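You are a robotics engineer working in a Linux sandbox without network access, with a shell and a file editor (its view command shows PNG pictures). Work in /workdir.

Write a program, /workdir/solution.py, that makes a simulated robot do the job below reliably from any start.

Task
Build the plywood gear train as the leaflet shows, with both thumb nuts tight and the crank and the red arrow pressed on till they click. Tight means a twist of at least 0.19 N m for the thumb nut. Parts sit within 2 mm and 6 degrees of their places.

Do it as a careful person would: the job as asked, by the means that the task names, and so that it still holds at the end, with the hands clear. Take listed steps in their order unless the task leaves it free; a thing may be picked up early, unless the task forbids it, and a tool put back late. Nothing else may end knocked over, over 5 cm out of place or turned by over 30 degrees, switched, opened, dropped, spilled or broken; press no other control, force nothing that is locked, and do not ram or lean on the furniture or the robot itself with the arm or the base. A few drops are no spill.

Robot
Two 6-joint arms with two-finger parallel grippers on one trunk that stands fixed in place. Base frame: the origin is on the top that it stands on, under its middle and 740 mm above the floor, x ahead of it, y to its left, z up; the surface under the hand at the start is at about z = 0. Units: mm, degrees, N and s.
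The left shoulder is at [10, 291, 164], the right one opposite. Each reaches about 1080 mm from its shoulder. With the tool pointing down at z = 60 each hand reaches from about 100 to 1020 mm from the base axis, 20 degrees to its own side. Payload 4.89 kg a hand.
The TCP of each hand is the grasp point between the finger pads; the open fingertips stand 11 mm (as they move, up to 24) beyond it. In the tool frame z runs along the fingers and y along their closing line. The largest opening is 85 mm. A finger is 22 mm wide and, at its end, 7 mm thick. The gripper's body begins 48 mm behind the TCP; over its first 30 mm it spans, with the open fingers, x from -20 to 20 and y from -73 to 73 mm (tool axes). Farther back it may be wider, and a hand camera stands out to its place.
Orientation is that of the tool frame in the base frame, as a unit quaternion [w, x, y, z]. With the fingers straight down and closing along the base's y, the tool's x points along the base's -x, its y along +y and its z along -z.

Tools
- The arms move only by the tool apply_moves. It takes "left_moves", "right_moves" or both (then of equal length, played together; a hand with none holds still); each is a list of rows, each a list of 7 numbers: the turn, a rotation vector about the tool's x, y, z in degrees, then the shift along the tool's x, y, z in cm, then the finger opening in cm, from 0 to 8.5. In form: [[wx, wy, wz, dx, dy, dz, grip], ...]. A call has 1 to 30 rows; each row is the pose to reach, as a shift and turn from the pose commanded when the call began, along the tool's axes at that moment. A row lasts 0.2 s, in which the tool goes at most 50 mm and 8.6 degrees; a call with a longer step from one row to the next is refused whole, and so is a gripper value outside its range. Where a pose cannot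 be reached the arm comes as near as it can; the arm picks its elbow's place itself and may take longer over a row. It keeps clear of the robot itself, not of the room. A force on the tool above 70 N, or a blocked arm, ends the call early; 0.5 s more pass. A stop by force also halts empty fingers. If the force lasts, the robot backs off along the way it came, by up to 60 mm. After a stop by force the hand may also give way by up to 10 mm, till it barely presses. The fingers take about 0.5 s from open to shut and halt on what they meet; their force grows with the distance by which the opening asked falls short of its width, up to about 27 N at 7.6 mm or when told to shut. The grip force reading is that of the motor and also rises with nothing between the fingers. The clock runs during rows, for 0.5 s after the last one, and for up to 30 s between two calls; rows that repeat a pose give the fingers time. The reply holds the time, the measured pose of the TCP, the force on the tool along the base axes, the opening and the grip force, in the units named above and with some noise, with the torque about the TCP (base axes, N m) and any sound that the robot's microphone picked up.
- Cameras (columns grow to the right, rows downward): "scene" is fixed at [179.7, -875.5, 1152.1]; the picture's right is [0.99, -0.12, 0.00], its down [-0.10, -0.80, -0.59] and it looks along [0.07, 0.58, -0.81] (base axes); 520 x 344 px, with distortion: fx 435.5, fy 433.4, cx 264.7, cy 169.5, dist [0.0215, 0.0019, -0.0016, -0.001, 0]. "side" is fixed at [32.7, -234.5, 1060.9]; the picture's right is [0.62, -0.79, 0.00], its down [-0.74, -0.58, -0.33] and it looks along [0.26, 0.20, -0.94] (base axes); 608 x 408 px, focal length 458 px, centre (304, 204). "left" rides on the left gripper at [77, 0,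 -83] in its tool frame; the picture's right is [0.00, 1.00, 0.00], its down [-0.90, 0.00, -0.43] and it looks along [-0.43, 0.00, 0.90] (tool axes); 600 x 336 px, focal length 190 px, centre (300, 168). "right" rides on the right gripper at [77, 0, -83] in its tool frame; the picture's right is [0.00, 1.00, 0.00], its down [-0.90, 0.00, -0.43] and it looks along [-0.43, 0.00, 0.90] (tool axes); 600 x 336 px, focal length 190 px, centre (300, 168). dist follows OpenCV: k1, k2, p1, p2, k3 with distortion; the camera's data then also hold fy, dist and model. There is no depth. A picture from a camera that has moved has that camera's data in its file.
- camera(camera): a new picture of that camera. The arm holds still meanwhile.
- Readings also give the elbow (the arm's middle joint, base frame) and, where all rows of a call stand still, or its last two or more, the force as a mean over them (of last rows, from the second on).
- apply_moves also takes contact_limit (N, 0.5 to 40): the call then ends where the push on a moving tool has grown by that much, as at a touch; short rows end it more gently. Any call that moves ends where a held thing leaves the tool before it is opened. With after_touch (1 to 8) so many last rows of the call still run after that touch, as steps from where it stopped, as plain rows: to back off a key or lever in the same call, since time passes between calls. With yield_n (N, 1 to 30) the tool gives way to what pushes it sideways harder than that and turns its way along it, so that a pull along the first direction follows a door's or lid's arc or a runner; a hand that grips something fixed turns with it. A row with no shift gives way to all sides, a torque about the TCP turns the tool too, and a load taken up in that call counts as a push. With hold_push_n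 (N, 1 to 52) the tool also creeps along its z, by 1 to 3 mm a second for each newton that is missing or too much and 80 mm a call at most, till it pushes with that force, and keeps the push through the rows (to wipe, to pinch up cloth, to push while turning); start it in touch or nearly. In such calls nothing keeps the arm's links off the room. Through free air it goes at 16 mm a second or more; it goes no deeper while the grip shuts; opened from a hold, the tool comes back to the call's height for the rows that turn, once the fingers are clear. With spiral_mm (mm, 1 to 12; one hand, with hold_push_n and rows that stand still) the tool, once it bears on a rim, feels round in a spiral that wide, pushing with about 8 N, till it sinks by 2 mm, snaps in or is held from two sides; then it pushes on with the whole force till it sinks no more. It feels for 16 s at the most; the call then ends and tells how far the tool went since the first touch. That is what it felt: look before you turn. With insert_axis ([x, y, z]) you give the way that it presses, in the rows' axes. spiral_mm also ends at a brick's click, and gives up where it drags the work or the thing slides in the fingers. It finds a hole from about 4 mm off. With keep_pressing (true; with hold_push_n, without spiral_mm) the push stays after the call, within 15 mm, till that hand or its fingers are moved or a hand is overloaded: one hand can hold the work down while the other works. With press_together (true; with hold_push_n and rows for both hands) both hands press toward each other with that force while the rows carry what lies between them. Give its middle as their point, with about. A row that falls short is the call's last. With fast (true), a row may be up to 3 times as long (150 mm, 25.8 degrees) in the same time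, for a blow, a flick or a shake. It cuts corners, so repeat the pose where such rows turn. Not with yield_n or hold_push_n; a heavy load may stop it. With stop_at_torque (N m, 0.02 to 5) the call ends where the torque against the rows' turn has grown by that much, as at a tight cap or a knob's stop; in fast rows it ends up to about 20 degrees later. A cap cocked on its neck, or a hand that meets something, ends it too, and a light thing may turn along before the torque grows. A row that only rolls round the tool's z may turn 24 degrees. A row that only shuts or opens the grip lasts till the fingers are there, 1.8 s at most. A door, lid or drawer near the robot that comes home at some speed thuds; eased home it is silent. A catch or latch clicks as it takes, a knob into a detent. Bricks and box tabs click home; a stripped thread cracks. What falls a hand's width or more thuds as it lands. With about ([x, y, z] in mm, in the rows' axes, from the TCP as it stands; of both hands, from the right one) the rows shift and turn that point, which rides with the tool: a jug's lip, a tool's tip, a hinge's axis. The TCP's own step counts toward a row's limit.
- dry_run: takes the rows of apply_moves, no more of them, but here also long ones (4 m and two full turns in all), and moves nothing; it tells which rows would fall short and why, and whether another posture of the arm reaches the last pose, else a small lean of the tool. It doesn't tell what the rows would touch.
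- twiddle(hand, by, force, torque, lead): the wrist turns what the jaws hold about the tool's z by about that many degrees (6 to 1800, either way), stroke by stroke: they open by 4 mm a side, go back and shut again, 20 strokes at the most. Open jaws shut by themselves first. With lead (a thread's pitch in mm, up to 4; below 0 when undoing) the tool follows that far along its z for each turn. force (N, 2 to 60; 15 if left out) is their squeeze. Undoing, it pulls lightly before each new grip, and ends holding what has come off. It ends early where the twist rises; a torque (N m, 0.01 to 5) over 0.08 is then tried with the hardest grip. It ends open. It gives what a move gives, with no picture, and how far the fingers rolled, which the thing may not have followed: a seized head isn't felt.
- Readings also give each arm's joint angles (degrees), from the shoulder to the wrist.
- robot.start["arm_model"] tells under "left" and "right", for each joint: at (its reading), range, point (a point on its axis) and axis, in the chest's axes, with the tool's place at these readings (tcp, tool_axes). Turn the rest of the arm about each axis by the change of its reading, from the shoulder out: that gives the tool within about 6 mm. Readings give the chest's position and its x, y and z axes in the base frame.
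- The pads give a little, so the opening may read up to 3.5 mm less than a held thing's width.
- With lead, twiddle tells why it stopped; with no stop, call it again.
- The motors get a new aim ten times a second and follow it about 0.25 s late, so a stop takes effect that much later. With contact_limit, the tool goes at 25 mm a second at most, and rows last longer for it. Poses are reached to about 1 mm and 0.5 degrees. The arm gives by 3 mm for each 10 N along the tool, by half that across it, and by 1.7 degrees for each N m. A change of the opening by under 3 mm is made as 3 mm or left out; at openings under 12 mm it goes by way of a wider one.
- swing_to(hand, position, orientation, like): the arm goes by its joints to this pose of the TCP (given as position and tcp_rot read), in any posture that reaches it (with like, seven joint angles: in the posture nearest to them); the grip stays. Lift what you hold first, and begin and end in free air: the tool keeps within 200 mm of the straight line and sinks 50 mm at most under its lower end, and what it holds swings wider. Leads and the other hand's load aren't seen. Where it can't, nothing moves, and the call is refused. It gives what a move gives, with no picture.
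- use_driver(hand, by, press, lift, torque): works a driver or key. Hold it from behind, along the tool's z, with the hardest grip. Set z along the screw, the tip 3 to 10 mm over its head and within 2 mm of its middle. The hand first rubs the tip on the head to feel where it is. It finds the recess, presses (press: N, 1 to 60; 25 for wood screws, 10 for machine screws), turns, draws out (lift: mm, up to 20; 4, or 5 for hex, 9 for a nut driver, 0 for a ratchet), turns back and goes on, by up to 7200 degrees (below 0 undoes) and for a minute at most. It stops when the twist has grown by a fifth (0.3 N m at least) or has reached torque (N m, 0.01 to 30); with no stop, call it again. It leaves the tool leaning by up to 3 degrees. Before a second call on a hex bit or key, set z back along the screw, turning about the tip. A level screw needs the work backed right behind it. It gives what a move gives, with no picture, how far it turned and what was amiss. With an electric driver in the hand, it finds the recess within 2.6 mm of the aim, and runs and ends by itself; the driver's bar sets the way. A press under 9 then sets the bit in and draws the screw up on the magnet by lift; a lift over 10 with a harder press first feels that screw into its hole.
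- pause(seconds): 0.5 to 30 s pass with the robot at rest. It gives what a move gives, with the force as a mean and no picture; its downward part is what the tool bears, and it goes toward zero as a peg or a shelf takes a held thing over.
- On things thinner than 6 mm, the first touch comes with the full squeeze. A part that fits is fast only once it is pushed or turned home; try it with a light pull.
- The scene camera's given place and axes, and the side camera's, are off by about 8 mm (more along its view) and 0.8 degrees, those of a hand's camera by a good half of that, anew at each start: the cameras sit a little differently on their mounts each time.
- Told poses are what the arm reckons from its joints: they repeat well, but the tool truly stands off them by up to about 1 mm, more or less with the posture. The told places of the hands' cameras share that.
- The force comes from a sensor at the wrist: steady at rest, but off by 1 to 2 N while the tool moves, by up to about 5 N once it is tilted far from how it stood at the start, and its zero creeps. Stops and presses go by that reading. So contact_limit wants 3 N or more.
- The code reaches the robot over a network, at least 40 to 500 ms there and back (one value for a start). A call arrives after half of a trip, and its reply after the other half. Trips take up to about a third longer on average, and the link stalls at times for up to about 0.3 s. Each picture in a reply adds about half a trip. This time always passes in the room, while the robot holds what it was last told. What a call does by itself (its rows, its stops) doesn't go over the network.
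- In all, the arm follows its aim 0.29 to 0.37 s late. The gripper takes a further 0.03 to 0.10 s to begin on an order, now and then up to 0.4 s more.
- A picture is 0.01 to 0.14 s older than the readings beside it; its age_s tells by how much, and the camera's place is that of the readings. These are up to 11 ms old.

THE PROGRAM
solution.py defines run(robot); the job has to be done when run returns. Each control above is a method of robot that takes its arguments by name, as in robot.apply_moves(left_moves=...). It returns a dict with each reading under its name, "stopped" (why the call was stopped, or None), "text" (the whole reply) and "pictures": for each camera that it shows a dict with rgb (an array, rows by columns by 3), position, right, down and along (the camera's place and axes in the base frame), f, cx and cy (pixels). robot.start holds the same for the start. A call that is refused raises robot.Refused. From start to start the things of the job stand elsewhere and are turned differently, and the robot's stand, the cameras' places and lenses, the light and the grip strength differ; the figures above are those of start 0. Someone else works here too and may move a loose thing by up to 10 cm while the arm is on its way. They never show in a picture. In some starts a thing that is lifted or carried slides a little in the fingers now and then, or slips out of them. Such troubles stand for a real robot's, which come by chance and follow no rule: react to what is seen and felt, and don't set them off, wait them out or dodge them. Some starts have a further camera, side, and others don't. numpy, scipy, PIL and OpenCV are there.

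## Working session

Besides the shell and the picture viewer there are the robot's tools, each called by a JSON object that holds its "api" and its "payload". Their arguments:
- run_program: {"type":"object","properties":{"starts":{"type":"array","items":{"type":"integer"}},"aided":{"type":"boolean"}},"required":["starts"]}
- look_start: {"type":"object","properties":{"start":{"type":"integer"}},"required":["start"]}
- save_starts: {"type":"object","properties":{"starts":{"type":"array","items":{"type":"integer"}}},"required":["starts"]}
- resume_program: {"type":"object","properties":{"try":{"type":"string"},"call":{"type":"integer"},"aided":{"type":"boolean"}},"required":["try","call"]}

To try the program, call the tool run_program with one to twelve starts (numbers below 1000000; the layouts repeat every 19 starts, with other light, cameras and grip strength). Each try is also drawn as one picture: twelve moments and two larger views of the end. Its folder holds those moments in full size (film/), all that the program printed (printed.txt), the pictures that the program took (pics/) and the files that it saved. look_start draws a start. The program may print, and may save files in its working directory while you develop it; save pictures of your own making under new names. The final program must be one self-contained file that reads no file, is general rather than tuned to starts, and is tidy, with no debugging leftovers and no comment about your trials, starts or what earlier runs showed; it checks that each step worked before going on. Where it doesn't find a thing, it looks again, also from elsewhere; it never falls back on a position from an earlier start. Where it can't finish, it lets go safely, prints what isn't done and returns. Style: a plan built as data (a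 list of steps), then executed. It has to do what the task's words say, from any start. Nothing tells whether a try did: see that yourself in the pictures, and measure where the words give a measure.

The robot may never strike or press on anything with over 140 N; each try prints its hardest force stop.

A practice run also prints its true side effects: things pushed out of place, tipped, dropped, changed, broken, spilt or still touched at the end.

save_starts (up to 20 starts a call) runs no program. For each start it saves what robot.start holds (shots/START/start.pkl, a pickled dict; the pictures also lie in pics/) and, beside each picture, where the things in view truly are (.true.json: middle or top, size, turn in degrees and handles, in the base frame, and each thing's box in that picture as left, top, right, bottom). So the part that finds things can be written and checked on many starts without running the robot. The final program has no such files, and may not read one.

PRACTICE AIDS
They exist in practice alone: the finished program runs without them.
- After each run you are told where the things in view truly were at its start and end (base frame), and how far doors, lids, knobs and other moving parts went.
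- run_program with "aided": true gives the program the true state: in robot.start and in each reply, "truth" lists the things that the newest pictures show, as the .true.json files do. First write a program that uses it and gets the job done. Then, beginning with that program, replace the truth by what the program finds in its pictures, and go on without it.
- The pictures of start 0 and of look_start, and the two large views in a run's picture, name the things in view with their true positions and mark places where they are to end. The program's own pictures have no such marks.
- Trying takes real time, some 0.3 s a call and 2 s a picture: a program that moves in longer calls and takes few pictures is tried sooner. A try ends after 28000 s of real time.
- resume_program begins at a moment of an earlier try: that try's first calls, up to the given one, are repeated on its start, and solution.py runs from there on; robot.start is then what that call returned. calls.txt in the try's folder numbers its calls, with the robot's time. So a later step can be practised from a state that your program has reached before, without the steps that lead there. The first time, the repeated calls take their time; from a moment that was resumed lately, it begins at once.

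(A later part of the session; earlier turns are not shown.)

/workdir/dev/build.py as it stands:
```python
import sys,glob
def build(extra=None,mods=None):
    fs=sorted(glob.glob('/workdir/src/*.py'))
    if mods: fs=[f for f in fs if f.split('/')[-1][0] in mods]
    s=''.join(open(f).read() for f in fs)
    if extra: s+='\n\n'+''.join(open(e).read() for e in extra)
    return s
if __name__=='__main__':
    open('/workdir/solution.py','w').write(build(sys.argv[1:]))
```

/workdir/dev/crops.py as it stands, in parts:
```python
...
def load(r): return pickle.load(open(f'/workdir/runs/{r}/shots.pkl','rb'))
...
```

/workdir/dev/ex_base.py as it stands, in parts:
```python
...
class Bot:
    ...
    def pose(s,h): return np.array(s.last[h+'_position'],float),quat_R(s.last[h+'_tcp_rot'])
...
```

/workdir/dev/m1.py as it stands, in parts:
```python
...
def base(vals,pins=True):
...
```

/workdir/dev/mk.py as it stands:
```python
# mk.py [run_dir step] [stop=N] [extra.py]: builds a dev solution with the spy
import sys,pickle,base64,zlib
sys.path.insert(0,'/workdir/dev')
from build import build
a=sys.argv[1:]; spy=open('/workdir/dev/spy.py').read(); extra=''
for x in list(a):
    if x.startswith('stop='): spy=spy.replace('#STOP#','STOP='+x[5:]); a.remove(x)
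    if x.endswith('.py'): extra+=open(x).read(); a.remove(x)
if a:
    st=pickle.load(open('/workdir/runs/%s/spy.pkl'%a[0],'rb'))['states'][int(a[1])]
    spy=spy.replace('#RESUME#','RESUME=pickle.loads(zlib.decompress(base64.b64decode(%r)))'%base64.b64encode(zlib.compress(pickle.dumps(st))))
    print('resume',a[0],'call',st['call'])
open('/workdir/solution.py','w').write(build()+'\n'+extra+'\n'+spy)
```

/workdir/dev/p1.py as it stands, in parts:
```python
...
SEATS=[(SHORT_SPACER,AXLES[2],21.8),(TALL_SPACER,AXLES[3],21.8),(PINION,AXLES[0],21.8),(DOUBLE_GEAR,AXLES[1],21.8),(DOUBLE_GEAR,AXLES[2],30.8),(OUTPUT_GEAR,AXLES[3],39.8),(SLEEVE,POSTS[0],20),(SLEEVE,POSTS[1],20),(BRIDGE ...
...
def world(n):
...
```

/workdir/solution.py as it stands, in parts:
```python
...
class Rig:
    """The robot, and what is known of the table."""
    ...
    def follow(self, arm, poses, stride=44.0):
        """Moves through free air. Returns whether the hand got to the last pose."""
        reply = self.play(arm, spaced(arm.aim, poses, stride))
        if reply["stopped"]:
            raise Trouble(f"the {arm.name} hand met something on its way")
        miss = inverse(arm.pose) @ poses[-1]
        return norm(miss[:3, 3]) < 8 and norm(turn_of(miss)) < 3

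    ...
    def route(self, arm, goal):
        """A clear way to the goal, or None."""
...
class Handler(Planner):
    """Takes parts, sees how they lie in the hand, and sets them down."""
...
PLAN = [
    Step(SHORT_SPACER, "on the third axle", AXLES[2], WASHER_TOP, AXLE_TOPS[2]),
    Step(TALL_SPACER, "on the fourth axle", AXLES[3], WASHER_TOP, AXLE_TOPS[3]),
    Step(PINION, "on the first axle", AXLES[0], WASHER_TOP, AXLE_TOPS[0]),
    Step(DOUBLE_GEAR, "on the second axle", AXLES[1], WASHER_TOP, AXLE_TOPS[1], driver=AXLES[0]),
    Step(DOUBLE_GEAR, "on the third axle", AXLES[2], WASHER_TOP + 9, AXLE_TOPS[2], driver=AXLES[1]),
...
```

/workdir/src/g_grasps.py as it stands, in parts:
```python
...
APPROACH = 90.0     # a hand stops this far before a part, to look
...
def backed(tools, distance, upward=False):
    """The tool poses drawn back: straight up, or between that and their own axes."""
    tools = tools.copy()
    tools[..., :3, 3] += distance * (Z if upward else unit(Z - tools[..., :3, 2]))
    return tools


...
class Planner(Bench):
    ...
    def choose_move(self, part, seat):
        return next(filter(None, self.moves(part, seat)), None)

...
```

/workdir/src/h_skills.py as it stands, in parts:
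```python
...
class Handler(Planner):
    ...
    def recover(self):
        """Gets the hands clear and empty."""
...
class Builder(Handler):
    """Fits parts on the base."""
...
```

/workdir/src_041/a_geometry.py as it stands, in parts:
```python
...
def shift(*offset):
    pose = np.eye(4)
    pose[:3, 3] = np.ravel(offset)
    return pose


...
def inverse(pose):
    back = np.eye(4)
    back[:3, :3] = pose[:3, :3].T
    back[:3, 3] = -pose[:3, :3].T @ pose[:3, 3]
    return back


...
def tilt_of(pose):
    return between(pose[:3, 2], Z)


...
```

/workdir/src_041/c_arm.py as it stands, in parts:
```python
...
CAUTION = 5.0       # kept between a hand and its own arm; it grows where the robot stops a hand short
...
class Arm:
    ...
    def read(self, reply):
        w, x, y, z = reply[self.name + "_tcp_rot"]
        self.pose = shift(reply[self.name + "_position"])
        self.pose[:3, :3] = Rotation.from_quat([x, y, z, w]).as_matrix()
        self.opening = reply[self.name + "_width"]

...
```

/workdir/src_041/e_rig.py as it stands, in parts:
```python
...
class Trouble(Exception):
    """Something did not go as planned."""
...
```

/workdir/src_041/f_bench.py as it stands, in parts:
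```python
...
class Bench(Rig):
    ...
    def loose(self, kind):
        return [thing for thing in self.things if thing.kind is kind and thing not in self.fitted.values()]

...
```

```bash
cd /workdir && export OMP_NUM_THREADS=1 OPENBLAS_NUM_THREADS=1 && cat > dev/z1.py <<'E'
# offline: with the origin out of reach, does recover empty the hand?
exec(open('/workdir/dev/p1.py').read().split("if __name__")[0])
def setarm(J,arm,pose,w):
    r=J.robot.r; q=Rotation.from_matrix(pose[:3,:3]).as_quat(); r[arm.name+'_position']=list(pose[:3,3]); r[arm.name+'_tcp_rot']=[q[3],*q[:3]]; r[arm.name+'_width']=w
    arm.read(r); arm.aim=arm.pose; arm.grip=w
class B(Builder):
    def see_load(s,v): return 1
    def picture(s,a): return None
    def set_down(s,arm,goal):
        s.n+=1
        if goal is arm.origin and s.block: raise Trouble('x')
        Builder.set_down(s,arm,goal)
def three(n):
    J0=world(n); J0.robot.r.update(stopped=None,text=''); J=B(J0.robot); J.things,J.base,J.walls,J.left,J.arms=J0.things,J0.base,J0.walls,J0.left,J0.arms; out='%d: '%n; t0=time.time(); J.block=True
    for i,(k,x,z) in enumerate(SEATS):
        seat=J.base.pose@shift(x,0,z); L=J.loose(k)
        if not L: continue
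        part=L[0]
        for a in J.arms: setarm(J,a,a.home,40); a.caution=CAUTION
        m=J.choose_move(part,seat); arm=m.arm
        setarm(J,arm,backed(part.pose@m.grasp,APPROACH),m.width); arm.load,arm.origin,arm.span,arm.hold=part,part.pose,m.width,inverse(m.grasp); arm.caution=17; J.n=0
        t=time.time(); J.recover()
        out+='%s:%s%d/t%.0f/%.0fs '%(k.name[:6],'HELD' if arm.load else '',J.n,tilt_of(part.pose),time.time()-t); arm.load=None
        part.pose=seat; J.fitted[i]=part
    return out+'%.0fs'%(time.time()-t0)
if __name__=='__main__':
    with mp.Pool(2) as P:
        for t in P.imap(three,[int(a) for a in sys.argv[1:]] or range(19)): print(t,flush=True)
E
timeout 200 python dev/z1.py 13 12 14 9 17 3 2>&1 | tail -30
```

```text
13: short :3/t0/0s tall s:3/t0/0s drive :3/t0/0s double:3/t0/0s double:3/t0/0s output:3/t0/0s pillar:3/t0/0s pillar:3/t0/0s bridge:3/t0/0s thumb :3/t0/0s thumb :3/t180/0s crank:3/t0/0s arrow:3/t0/0s 23s
12: short :3/t0/0s tall s:3/t0/0s drive :3/t0/0s double:3/t0/0s double:3/t0/0s output:3/t0/0s pillar:3/t0/0s pillar:3/t0/0s bridge:HELD2/t0/0s thumb :3/t30/0s thumb :3/t0/0s crank:3/t0/0s arrow:3/t0/0s 11s
14: short :3/t0/0s tall s:3/t0/0s drive :3/t0/0s double:3/t0/0s double:3/t0/0s output:3/t0/0s pillar:3/t0/0s pillar:3/t0/0s bridge:3/t0/0s thumb :3/t0/0s thumb :3/t180/0s crank:3/t15/0s arrow:3/t15/0s 19s
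9: short :3/t0/0s tall s:3/t0/0s drive :3/t0/0s double:3/t0/0s double:3/t0/0s output:3/t0/0s pillar:3/t0/0s pillar:3/t0/0s bridge:HELD2/t0/0s thumb :3/t0/0s thumb :3/t180/0s crank:3/t0/0s arrow:3/t0/0s 18s
17: tall s:3/t0/0s drive :3/t0/0s double:3/t0/0s double:3/t0/0s output:3/t0/0s pillar:3/t0/0s pillar:3/t0/0s bridge:HELD2/t0/0s thumb :3/t0/0s thumb :3/t180/0s crank:3/t0/0s arrow:3/t0/0s 16s
3: short :3/t0/0s tall s:3/t0/0s drive :3/t0/0s double:3/t0/0s double:3/t0/0s output:3/t0/0s pillar:3/t0/0s pillar:3/t0/0s bridge:HELD2/t0/0s thumb :3/t0/0s thumb :3/t0/0s crank:3/t0/0s arrow:3/t0/0s 3s
```

```bash
cd /workdir && cat > dev/x_block.py <<'E'
# development only: a carry fails part way, and the place that the part came from counts as out of reach
INJ={}
def injected(b):
    if not INJ:
        rng=np.random.default_rng(int(np.asarray(b.robot.start['pictures']['left']['rgb']).sum())); INJ['rng']=rng
        INJ['steps']=[int(k) for k in rng.choice([0,1,2,3,4,5,6,7,10,11,12],3,replace=False)]; INJ['block']=0
        print('INJECT',INJ['steps'])
    return INJ
def now(b): return next((i for i,s in enumerate(PLAN) if s not in b.done),None)
_carry=Handler.carry
def carry(self,arm,tool,above):
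    I=injected(self); i=now(self)
    if i in I['steps']:
        I['steps'].remove(i); way=self.route(arm,backed(tool,above,True))
        if way is not None: self.follow(arm,way[:max(1,int(len(way)*I['rng'].random()**2))])
        I['block']=2 if len(I['steps']) else 6; print('BLOCK',PLAN[i],'at',self.robot.n,arm.pose[:3,3],I['block'])
        raise Trouble('forced')
    if I['block']:
        I['block']-=1; raise Trouble('blocked')
    _carry(self,arm,tool,above)
Handler.carry=carry
_set_down=Handler.set_down
def set_down(self,arm,goal):
    print(' set_down',self.robot.n,arm.load.kind.name,'origin' if goal is arm.origin else 'elsewhere',goal[:3,3],'tilt %.0f'%tilt_of(goal)); _set_down(self,arm,goal)
Handler.set_down=set_down
_set_grip=Rig.set_grip
def set_grip(self,arm,opening):
    if arm.load: print('GRIP WITH LOAD',self.robot.n)
    _set_grip(self,arm,opening)
Rig.set_grip=set_grip
E
python dev/mk.py dev/x_block.py && python -c "import ast;ast.parse(open('solution.py').read())"
```

```text
(no output)
```

{"api": "run_program", "payload": {"starts": [336,279,280,278], "aided": true}}

```text
start 336: the program ran to its end; ended at 1474 s after 634 calls; force stops 0; side effects: none; picture: runs/043_start336/film.png
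truly, at the start (base frame, mm): gear train base middle [320.0, 95.0, 37.0], turned -90.0 degrees; drive pinion middle [438.0, 544.0, 34.0], turned -117.0 degrees; double gear middle [364.0, 400.0, 24.0], turned -77.0 degrees; double gear middle [351.0, 558.0, 8.0], turned 98.0 degrees; output gear middle [210.0, 215.0, 25.0], turned -138.0 degrees; short spacer middle [397.0, 297.0, 21.0], turned 27.0 degrees; tall spacer middle [275.0, 387.0, 25.0], turned -88.0 degrees; pillar sleeve middle [250.0, -189.0, 34.0], turned 131.0 degrees; pillar sleeve middle [309.0, -146.0, 34.0], turned -87.0 degrees; bridge plate middle [372.0, -194.0, 28.0], turned -87.0 degrees; thumb nut middle [283.0, -390.0, 6.0], turned -24.0 degrees; thumb nut middle [183.0, -160.0, 6.0], turned -156.0 degrees; crank middle [282.0, -236.0, 27.0], turned -57.0 degrees; arrow middle [414.0, -10.0, 6.0], turned -80.0 degrees; gear train leaflet middle [581.0, 140.0, 133.0], turned -89.0 degrees; gear parts board middle [320.0, 390.0, 8.0], turned -90.0 degrees
truly, at the end (base frame, mm): gear train base middle [317.0, 94.0, 37.0], turned -90.0 degrees; drive pinion middle [317.0, 158.0, 56.0], turned 90.0 degrees; double gear middle [317.0, 116.0, 30.0], turned -90.0 degrees; double gear middle [317.0, 73.0, 39.0], turned 92.0 degrees; output gear middle [317.0, 30.0, 65.0], turned 88.0 degrees; short spacer middle [317.0, 73.0, 27.0], turned -54.0 degrees; tall spacer middle [317.0, 30.0, 31.0], turned 63.0 degrees; pillar sleeve middle [317.0, -18.0, 38.0], turned 130.0 degrees; pillar sleeve middle [316.0, 206.0, 38.0], turned -135.0 degrees; bridge plate middle [317.0, 94.0, 59.0], turned -90.0 degrees; thumb nut middle [317.0, -18.0, 68.0], turned -53.0 degrees; thumb nut middle [316.0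, 206.0, 68.0], turned 11.0 degrees; crank middle [305.0, 158.0, 91.0], turned -90.0 degrees; arrow middle [306.0, 30.0, 86.0], turned -90.0 degrees; gear parts board middle [320.0, 390.0, 8.0], turned -90.0 degrees; bridge parts board middle [310.0, -198.0, 13.0], turned -87.0 degrees
['step 12 '] ['#87 forced', '#205 forced', '#459 forced', '#460 the right hand still holds a part'] ['The gear train is built.', 'END clock 1473.7 cpu 83 MB 350']

start 279: the program ran to its end; ended at 1544 s after 670 calls; force stops 0; side effects: none; picture: runs/043_start279/film.png
truly, at the start (base frame, mm): gear train base middle [320.0, 95.0, 37.0], turned -90.0 degrees; drive pinion middle [438.0, 544.0, 34.0], turned -117.0 degrees; double gear middle [364.0, 400.0, 24.0], turned -77.0 degrees; double gear middle [351.0, 558.0, 8.0], turned 98.0 degrees; output gear middle [210.0, 215.0, 25.0], turned -138.0 degrees; short spacer middle [397.0, 297.0, 21.0], turned 27.0 degrees; tall spacer middle [275.0, 387.0, 25.0], turned -88.0 degrees; pillar sleeve middle [250.0, -189.0, 34.0], turned 131.0 degrees; pillar sleeve middle [309.0, -146.0, 34.0], turned -87.0 degrees; bridge plate middle [372.0, -194.0, 28.0], turned -87.0 degrees; thumb nut middle [283.0, -390.0, 6.0], turned -24.0 degrees; thumb nut middle [183.0, -160.0, 6.0], turned -156.0 degrees; crank middle [282.0, -236.0, 27.0], turned -57.0 degrees; arrow middle [414.0, -10.0, 6.0], turned -80.0 degrees; gear train leaflet middle [581.0, 140.0, 133.0], turned -89.0 degrees; bridge parts board middle [310.0, -198.0, 13.0], turned -87.0 degrees
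truly, at the end (base frame, mm): gear train base middle [317.0, 94.0, 37.0], turned -90.0 degrees; drive pinion middle [317.0, 158.0, 56.0], turned 90.0 degrees; double gear middle [317.0, 115.0, 30.0], turned -90.0 degrees; double gear middle [317.0, 72.0, 39.0], turned 91.0 degrees; output gear middle [317.0, 30.0, 65.0], turned -91.0 degrees; short spacer middle [317.0, 72.0, 27.0], turned 159.0 degrees; tall spacer middle [317.0, 29.0, 31.0], turned -114.0 degrees; pillar sleeve middle [317.0, -18.0, 38.0], turned -68.0 degrees; pillar sleeve middle [317.0, 205.0, 38.0], turned -176.0 degrees; bridge plate middle [317.0, 93.0, 59.0], turned 90.0 degrees; thumb nut middle [317.0, -18.0, 68.0], turned 87.0 degrees; thumb nut middle [317.0, 206.0, 68.0], turned -124.0 degrees; crank middle [305.0, 158.0, 91.0], turned -90.0 degrees; arrow middle [306.0, 30.0, 86.0], turned -90.0 degrees; gear parts board middle [320.0, 390.0, 8.0], turned -90.0 degrees; bridge parts board middle [310.0, -198.0, 13.0], turned -86.0 degrees
['step 12 '] ['#87 forced', '#439 the thumb nut seems to have moved', '#465 forced', '#596 forced', '#597 the right hand still holds a part'] ['The gear train is built.', 'END clock 1543.7 cpu 87 MB 351']

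start 280: the program ran to its end; ended at 1416 s after 624 calls; force stops 1, the hardest at 70 N; side effects: none; picture: runs/043_start280/film.png
truly, at the start (base frame, mm): gear train base middle [281.0, -86.0, 37.0], turned -6.0 degrees; drive pinion middle [478.0, 236.0, 34.0], turned 170.0 degrees; double gear middle [308.0, 198.0, 24.0], turned 85.0 degrees; double gear middle [186.0, 55.0, 8.0], turned 53.0 degrees; output gear middle [153.0, 324.0, 25.0], turned 159.0 degrees; short spacer middle [222.0, 242.0, 21.0], turned 112.0 degrees; tall spacer middle [272.0, 286.0, 25.0], turned -161.0 degrees; pillar sleeve middle [448.0, -435.0, 18.0], turned -55.0 degrees; pillar sleeve middle [325.0, -316.0, 34.0], turned 6.0 degrees; bridge plate middle [368.0, -323.0, 28.0], turned -92.0 degrees; thumb nut middle [445.0, -267.0, 6.0], turned -138.0 degrees; thumb nut middle [190.0, -242.0, 6.0], turned 148.0 degrees; crank middle [274.0, -355.0, 27.0], turned -62.0 degrees; arrow middle [243.0, -441.0, 22.0], turned 103.0 degrees; gear train leaflet middle [601.0, -94.0, 133.0], turned -91.0 degrees; bridge parts board middle [306.0, -320.0, 13.0], turned -92.0 degrees
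truly, at the end (base frame, mm): gear train base middle [279.0, -88.0, 37.0], turned -6.0 degrees; double gear middle [300.0, -90.0, 39.0], turned -6.0 degrees; double gear middle [258.0, -86.0, 30.0], turned 175.0 degrees; output gear middle [343.0, -95.0, 65.0], turned -8.0 degrees; short spacer middle [301.0, -91.0, 27.0], turned 160.0 degrees; tall spacer middle [343.0, -95.0, 31.0], turned 5.0 degrees; pillar sleeve middle [391.0, -99.0, 38.0], turned -72.0 degrees; pillar sleeve middle [168.0, -77.0, 38.0], turned 81.0 degrees; bridge plate middle [279.0, -89.0, 59.0], turned 174.0 degrees; thumb nut middle [168.0, -77.0, 68.0], turned 96.0 degrees; thumb nut middle [391.0, -99.0, 68.0], turned 157.0 degrees; crank middle [214.0, -94.0, 91.0], turned -5.0 degrees; arrow middle [342.0, -106.0, 86.0], turned -6.0 degrees; gear parts board middle [308.0, 259.0, 8.0], turned -73.0 degrees; bridge parts board middle [306.0, -320.0, 13.0], turned -92.0 degrees
['step 12 '] ['#267 forced', '#479 forced', '#557 forced', '#558 the right hand still holds a part'] ['The gear train is built.', 'END clock 1416.0 cpu 91 MB 351']

start 278: the program ran to its end; ended at 1460 s after 635 calls; force stops 0; side effects: none; picture: runs/043_start278/film.png
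truly, at the start (base frame, mm): gear train base middle [321.0, -31.0, 37.0], turned -154.0 degrees; drive pinion middle [382.0, 398.0, 34.0], turned -96.0 degrees; double gear middle [354.0, 194.0, 24.0], turned -6.0 degrees; double gear middle [232.0, 387.0, 17.0], turned -113.0 degrees; output gear middle [258.0, 170.0, 41.0], turned -78.0 degrees; short spacer middle [404.0, 270.0, 5.0], turned 23.0 degrees; tall spacer middle [298.0, 275.0, 25.0], turned 8.0 degrees; pillar sleeve middle [431.0, -357.0, 18.0], turned 148.0 degrees; pillar sleeve middle [334.0, -377.0, 34.0], turned 76.0 degrees; bridge plate middle [374.0, -380.0, 28.0], turned -92.0 degrees; thumb nut middle [211.0, -426.0, 12.0], turned 62.0 degrees; thumb nut middle [220.0, -185.0, 6.0], turned -50.0 degrees; crank middle [277.0, -365.0, 27.0], turned 18.0 degrees; arrow middle [440.0, -204.0, 6.0], turned 118.0 degrees; gear train leaflet middle [602.0, -36.0, 133.0], turned -85.0 degrees; gear parts board middle [302.0, 247.0, 8.0], turned -85.0 degrees
truly, at the end (base frame, mm): gear train base middle [320.0, -32.0, 37.0], turned -154.0 degrees; drive pinion middle [377.0, -4.0, 56.0], turned 26.0 degrees; double gear middle [339.0, -23.0, 30.0], turned -154.0 degrees; double gear middle [301.0, -42.0, 39.0], turned -153.0 degrees; output gear middle [263.0, -61.0, 65.0], turned 25.0 degrees; short spacer middle [301.0, -42.0, 27.0], turned 48.0 degrees; tall spacer middle [263.0, -61.0, 31.0], turned 25.0 degrees; pillar sleeve middle [420.0, 18.0, 38.0], turned 160.0 degrees; pillar sleeve middle [219.0, -82.0, 38.0], turned -42.0 degrees; bridge plate middle [320.0, -32.0, 59.0], turned -154.0 degrees; thumb nut middle [219.0, -82.0, 68.0], turned -96.0 degrees; thumb nut middle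 [420.0, 17.0, 68.0], turned 136.0 degrees; crank middle [372.0, 7.0, 91.0], turned -154.0 degrees; arrow middle [258.0, -51.0, 86.0], turned -154.0 degrees; bridge parts board middle [312.0, -378.0, 13.0], turned -92.0 degrees; gear parts board middle [302.0, 247.0, 8.0], turned -85.0 degrees
['step 12 '] ['#87 forced', '#489 forced', '#567 forced', '#568 the right hand still holds a part'] ['The gear train is built.', 'END clock 1459.9 cpu 72 MB 341']
```

```bash
cd /workdir && for s in 336 279 280 278; do echo "== $s"; grep -n "INJECT\|BLOCK\|set_down.*\(origin\|elsewhere\)\|GRIP WITH\|TROUBLE\|robot's body" runs/043_start$s/log.txt | cut -c1-170; done; echo; grep -n "above 70\|too high\|stopped in row" runs/043_start280/log.txt | grep -v "as was asked" | cut -c1-600
```

```text
== 336
62:INJECT [10, 4, 0]
64:BLOCK the short spacer on the third axle at 87 [396.2 297.1 139.3] 2
65:TROUBLE #87 forced
68: set_down 88 short spacer origin [396.99 297.07  25.  ] tilt 180
69: set_down 88 short spacer origin [396.99 297.07  25.  ] tilt 180
70: set_down 88 short spacer elsewhere [350. 300.  25.] tilt 180
205:BLOCK the double gear on the third axle at 205 [350.5 557.3 149.2] 2
206:TROUBLE #205 forced
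209: set_down 206 double gear origin [351.04 558.     0.  ] tilt 0
210: set_down 206 double gear origin [351.04 558.     0.  ] tilt 0
211: set_down 206 double gear elsewhere [365. 330.  16.] tilt 0
387: set_down 360 thumb nut elsewhere [ 335.   -294.     31.61] tilt 90
412: set_down 387 thumb nut elsewhere [ 335.   -300.     19.01] tilt 0
486:BLOCK the thumb nut tight on the second post at 459 [ 279.2 -334.9  161. ] 6
487:TROUBLE #459 forced
489: set_down 459 thumb nut origin [ 283.2  -389.9     0.01] tilt 0
490: set_down 459 thumb nut origin [ 283.2  -389.9     0.01] tilt 0
491: set_down 459 thumb nut elsewhere [ 335.   -300.     16.01] tilt 0
492: set_down 459 thumb nut elsewhere [ 335.   -300.     16.01] tilt 0
493: set_down 459 thumb nut elsewhere [ 335.   -300.     16.01] tilt 0
494: set_down 459 thumb nut elsewhere [ 335.   -300.     16.01] tilt 0
496:TROUBLE #460 the right hand still holds a part
498: set_down 460 thumb nut origin [ 283.2  -389.9     0.01] tilt 0
== 279
62:INJECT [10, 0, 12]
64:BLOCK the short spacer on the third axle at 87 [396.3 296.4 140.2] 2
65:TROUBLE #87 forced
68: set_down 88 short spacer origin [396.73 296.8   25.01] tilt 180
69: set_down 88 short spacer origin [396.73 296.8   25.01] tilt 180
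70: set_down 88 short spacer elsewhere [350.   300.    28.01] tilt 180
364: set_down 342 thumb nut elsewhere [ 335.   -294.     31.61] tilt 90
389: set_down 369 thumb nut elsewhere [ 335.   -300.     19.01] tilt 0
460:TROUBLE #439 the thumb nut seems to have moved
484:BLOCK the thumb nut tight on the second post at 465 [ 333.5 -151.9  157.7] 2
485:TROUBLE #465 forced
488: set_down 466 thumb nut origin [ 358.83 -411.96   -0.  ] tilt 0
489: set_down 466 thumb nut origin [ 358.83 -411.96   -0.  ] tilt 0
490: set_down 466 thumb nut elsewhere [ 335.   -300.     16.01] tilt 0
626:BLOCK the crank pressed on the drive pinion at 596 [310.3  75.2 168.7] 6
627:TROUBLE #596 forced
629: set_down 596 crank origin [ 291.33 -228.8    16.01] tilt 0
630: set_down 596 crank origin [ 291.33 -228.8    16.01] tilt 0
631: set_down 596 crank elsewhere [ 272.02 -258.89   16.01] tilt 0
632: set_down 596 crank elsewhere [ 284.61 -263.68   16.01] tilt 0
633: set_down 596 crank elsewhere [ 280.17 -259.73   16.01] tilt 0
634: set_down 596 crank elsewhere [ 274.34 -258.52   16.01] tilt 0
636:TROUBLE #597 the right hand still holds a part
638: set_down 597 crank origin [ 291.33 -228.8    16.01] tilt 0
== 280
62:INJECT [7, 12, 11]
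275:BLOCK the pillar sleeve on the second post at 267 [ 429.5 -329.4  161. ] 2
276:TROUBLE #267 forced
278: set_down 267 pillar sleeve origin [ 447.6  -434.48   -0.  ] tilt 0
279: set_down 267 pillar sleeve origin [ 447.6  -434.48   -0.  ] tilt 0
280: set_down 267 pillar sleeve elsewhere [ 275.   -255.     16.01] tilt 0
360: set_down 339 thumb nut elsewhere [ 467.  -369.8   15.6] tilt 90
433: set_down 409 thumb nut elsewhere [ 291.1  -223.9    20.88] tilt 15
506: set_down 478 arrow elsewhere [ 299.53 -219.5    16.01] tilt 0
508:BLOCK the arrow pressed on the output gear at 479 [ 243.4 -446.7  182.5] 2
509:TROUBLE #479 forced
511: set_down 479 arrow origin [ 232.44 -443.73   16.01] tilt 0
512: set_down 479 arrow origin [ 232.44 -443.73   16.01] tilt 0
513: set_down 479 arrow elsewhere [ 280.47 -219.5    16.01] tilt 0
591:BLOCK the crank pressed on the drive pinion at 557 [ 266.7 -260.6  176.3] 6
592:TROUBLE #557 forced
594: set_down 557 crank origin [ 284.52 -349.63   16.01] tilt 0
595: set_down 557 crank origin [ 284.52 -349.63   16.01] tilt 0
596: set_down 557 crank elsewhere [ 286.11 -242.98   16.01] tilt 0
597: set_down 557 crank elsewhere [ 285.16 -234.61   16.01] tilt 0
598: set_down 557 crank elsewhere [ 281.1  -230.25   16.01] tilt 0
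599: set_down 557 crank elsewhere [ 275.41 -228.51   16.01] tilt 0
601:TROUBLE #558 the right hand still holds a part
603: set_down 558 crank origin [ 284.52 -349.63   16.01] tilt 0
== 278
62:INJECT [12, 0, 11]
64:BLOCK the short spacer on the third axle at 87 [304.1 -23.4 155.7] 2
65:TROUBLE #87 forced
68: set_down 88 short spacer origin [404.17 270.34   0.  ] tilt 0
69: set_down 88 short spacer origin [404.17 270.34   0.  ] tilt 0
70: set_down 88 short spacer elsewhere [470. 255.   3.] tilt 0
216: set_down 219 double gear elsewhere [335. 270.  16.] tilt 0
442: set_down 418 thumb nut elsewhere [ 352.6  -166.5     4.13] tilt 30
517:BLOCK the arrow pressed on the output gear at 489 [ 308.  -101.   166.8] 2
518:TROUBLE #489 forced
520: set_down 489 arrow origin [ 430.26 -209.07    0.  ] tilt 0
521: set_down 489 arrow origin [ 430.26 -209.07    0.  ] tilt 0
522: set_down 489 arrow elsewhere [ 380. -139.    0.] tilt 0
600:BLOCK the crank pressed on the drive pinion at 567 [371.1 -41.3 175.3] 6
601:TROUBLE #567 forced
603: set_down 567 crank origin [ 273.56 -354.13   16.01] tilt 0
604: set_down 567 crank origin [ 273.56 -354.13   16.01] tilt 0
605: set_down 567 crank elsewhere [ 299.96 -279.25   16.01] tilt 0
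606: set_down 567 crank elsewhere [ 286.37 -274.09   16.01] tilt 0
607: set_down 567 crank elsewhere [ 281.4  -277.36   16.01] tilt 0
608: set_down 567 crank elsewhere [ 368.74 -147.69    0.  ] tilt 0
610:TROUBLE #568 the right hand still holds a part
612: set_down 568 crank origin [ 273.56 -354.13   16.01] tilt 0

223:  #226 411s  l3 hold_pu=8 spiral_=4 insert_=[0.49 0.   0.87] p[339.4 -92.2  77.5] F[ 0.   1.8 -0.7] T[-0.26 -0.05 -0.11] w14.0 the left tool went since the first touch: [-0.1, 0.5, 0.0] | stops so far: 1, the hardest at 70 N | stopped in row 3 (left hand): the force on the tool passed its limit at 70 N (the readings are from after the stop); the commanded pose is now the measured one
```

```bash
cd /workdir && python dev/build.py && cp -r src src_043 && sed -n 196,240p runs/043_start280/log.txt | cut -c1-420; echo; grep -h "spiral_" runs/0[34]*/log.txt | wc -l; grep "spiral_" runs/0[234]*/log.txt | grep "passed its limit" | cut -c1-260
```

```text
 done None local [ 0.24 -0.02  0.12] spin -0.5 double gear c[301.91 -88.52  38.42] yaw -7.0 tilt 0.2 ~err[-0.1  0.5 -0.6] yaw -7 tilt 0
=== step 5 the output gear on the fourth axle call 198 clock 359.2
  #199 364s  l21  p[187.8 295.1 140.2]  w43.7 
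 spot 201 0.58 output gear c[152.31 323.31  25.25] yaw 179.0 tilt 0.0 ~err[-0.7 -0.7  0.3] yaw 159 tilt 0
  #202 367s  l4  p[171.2 274.3  68. ]  w43.7 
  #205 370s  l2  p[180.4 278.5  68.4]  w43.7 
  #208 374s  l10  p[205.6 306.2  58.5]  w43.7 
 round 4 output gear c[152.38 323.42  25.25] yaw 159.0 tilt 0.0 ~err[-0.6 -0.6  0.3] yaw 159 tilt 0
   sups walk_round [0.59, 0.5, 0.52, 0.48, 0.48, 0.49, 'max', 0.59] [0.24, 0.25, 0.27, 0.31, 0.26, 0.22, 0.23, 0.25, 0.26]
 move left direct lean 30/30 worth 1.72 width 14 open 27 daring 0 goal [344.01 -93.28  39.8 ] tilt 0
  #211 377s  l1  p[205.4 306.1  58.5]  w26.8 
  #212 383s  l26  p[178.8 313.  124.5]  w26.8 
  #215 dry_run every row is in reach
  #216 391s  l29 contact=6.0 p[157.1 321.4  37.8]  w26.8 
   felt False miss [-0.5 -0.   0.2] 
  #217 392s  l1  p[157.1 321.4  37.9]  w14.0 
   sups seize [0.43, 0.45] 
  #218 394s  l4  p[178.6 312.9 124.8]  w14.0 
  #219 399s  l24  p[339.2 -92.4 146.7]  w14.0 
 load 221 sup 0.46 d [ 0.5 -0.3  0. ] [ 0.  -0.4 -0. ] output gear c[343.79 -93.13 133.66] yaw -6.2 tilt 0.6 ~err[-0.2 -0.1 -0.3] yaw -6 tilt 0
 base sup [0.56, 0.56, 0.56, 0.56, 0.56] d [-0.7  -0.39] 0.03 err[-1.2 -0.5 -0. ] yaw -7 tilt 0
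  #222 404s  l14 contact=4 p[338.9 -93.2 103.9]  w14.0 
   felt False miss [ 0.1 -0.4  0.2] h 65.7
 load 224 sup 0.47 d [ 0.   0.  -0.1] [0.  0.1 0. ] output gear c[343.33 -94.08  91.16] yaw -6.2 tilt 0.3 ~err[-0.7 -0.1 -0.8] yaw -6 tilt 0
 base sup [0.47, 0.47, 0.48, 0.46, 0.38] d [ 0.89 -0.37] 0.01 err[-0.3 -0.8 -0. ] yaw -7 tilt 0
  #225 408s  l10 contact=8.0 p[339.8 -93.   95.7] F[-0.2  2.  -1.1] T[-0.26 -0.03 -0.12] w14.0 stopped in row 7 (left hand): the force on the tool changed by as much as was asked; the commanded pose now lies on the row's line, as far along as the tool got
   felt True miss [ 0.1  0.2 18.7] h 57.5
  #226 411s  l3 hold_pu=8 spiral_=4 insert_=[0.49 0.   0.87] p[339.4 -92.2  77.5] F[ 0.   1.8 -0.7] T[-0.26 -0.05 -0.11] w14.0 the left tool went since the first touch: [-0.1, 0.5, 0.0] | stops so far: 1, the hardest at 70 N | stopped in row 3 (left hand): the force on the tool passed its limit at 70 N (the readings are from after the stop); the commanded pose is now the measured one
  #227 412s  l2 contact=8.0 p[339.3 -92.3  77.7] F[ 0.   2.2 -1. ] T[-0.29 -0.07 -0.14] w14.0 stops so far: 1, the hardest at 70 N
   felt False miss [-0.1 -0.1  0.7] h 39.5
  #228 413s  l1 contact=6.0 p[339.3 -92.3  77.7] F[ 0.1  2.7 -0.9] T[-0.34 -0.07 -0.16] w14.0 stops so far: 1, the hardest at 70 N
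   felt False miss [-0.1 -0.1  0.1] h 39.5
  #229 414s  l1  p[339.3 -92.3  77.7] F[-0.1  2.  -0.5] T[-0.28 -0.06 -0.13] w23.9 stops so far: 1, the hardest at 70 N
 base sup [0.41, 0.41, 0.41, 0.31, 0.41] d [-0.97  0.85] 0.17 err[-1.3  0.  -0. ] yaw -6 tilt 0
 onpin 231 -0.3 output gear c[343.4  -93.06  64.71] yaw -2.8 tilt 0.1 ~err[-0.6 -0.1 -0.3] yaw -3 tilt 0
   sups find_on_pin [0.43, 0.19, 0.18, 0.14, 0.15, 0.12] 
  #232 417s  l4  p[339.5 -92.3 167.7] F[ 0.2  2.  -0.5] T[-0.28 -0.01 -0.14] w23.9 stops so far: 1, the hardest at 70 N
 done None local [ 0.16 -0.08 -0.33] spin 3.5 output gear c[343.4  -93.06  64.71] yaw -2.8 tilt 0.1 ~err[-0.6 -0.1 -0.3] yaw -3 tilt 0
=== step 6 the pillar sleeve on the first post call 232 clock 416.8
  #233 420s  l12  p[330.3 383.  260.6] F[-0.4  0.  -0.2] T[-0.01 -0.09  0.  ] w23.9 stops so far: 1, the hardest at 70 N
  #234 422s  r6  p[ 357.3 -328.6  135.9] F[ 0.1 -0.3  0.2] T[0.05 0.01 0.  ] w85.3 stops so far: 1, the hardest at 70 N
 spot 236 0.96 pillar sleeve c[ 324.92 -316.09   34.01] yaw -170.9 tilt 0.0 ~err[-0.1 -0.1  0. ] yaw 6 tilt 0
 move right direct lean 0/0 worth 2.29 width 18 open 31 daring 0 goal [168.5  -73.74  20.  ] tilt 0
  #237 426s  r1  p[ 357.5 -328.9  136. ] F[ 0.  -0.1  0.7] T[0.01 0.   0.  ] w31.7 stops so far: 1, the hardest at 70 N
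  #238 429s  r9  p[ 324.4 -316.4  141.2] F[ 0.1 -0.1  0.1] T[ 0.03  0.03 -0.01] w31.7 stops so far: 1, the hardest at 70 N

193
runs/034_start212/log.txt:  #225 402s  l3 hold_pu=8 spiral_=4 insert_=[-0.64 -0.    0.77] p[308.6 -29.4  77.8] F[ 0.6 -0.5 -1.4] T[0.18 0.08 0.07] w13.7 the left tool went since the first touch: [-0.1, 0.1, 0.7] | stops so far: 1, the hardest at 70 N | stopped
runs/035_start228/log.txt:  #95 192s  l3 hold_pu=8 spiral_=4 insert_=[-0.  0.  1.] p[265.3 -34.9  44.9] F[-0.2  0.4  1.1] T[ 0.01  0.05 -0.01] w18.2 the left tool went since the first touch: [-2.9, 0.1, -41.9] | stops so far: 1, the hardest at 70 N | stopped i
runs/043_start280/log.txt:  #226 411s  l3 hold_pu=8 spiral_=4 insert_=[0.49 0.   0.87] p[339.4 -92.2  77.5] F[ 0.   1.8 -0.7] T[-0.26 -0.05 -0.11] w14.0 the left tool went since the first touch: [-0.1, 0.5, 0.0] | stops so far: 1, the hardest at 70 N | stopped
```

```bash
cd /workdir && python dev/build.py && md5sum solution.py && wc -l solution.py && awk 'length>120' solution.py | wc -l && grep -n "open(\|pickle\|truth\|Spy\|INJ" solution.py; python -c "import solution; print(len(solution.PLAN),'steps')"; rm -rf __pycache__; diff /tmp/solution_041.py solution.py | grep -c '^[<>]'
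```

```text
aa653674eb8441e209b854dea92b8d6a  solution.py
2493 solution.py
0
13 steps
24
```

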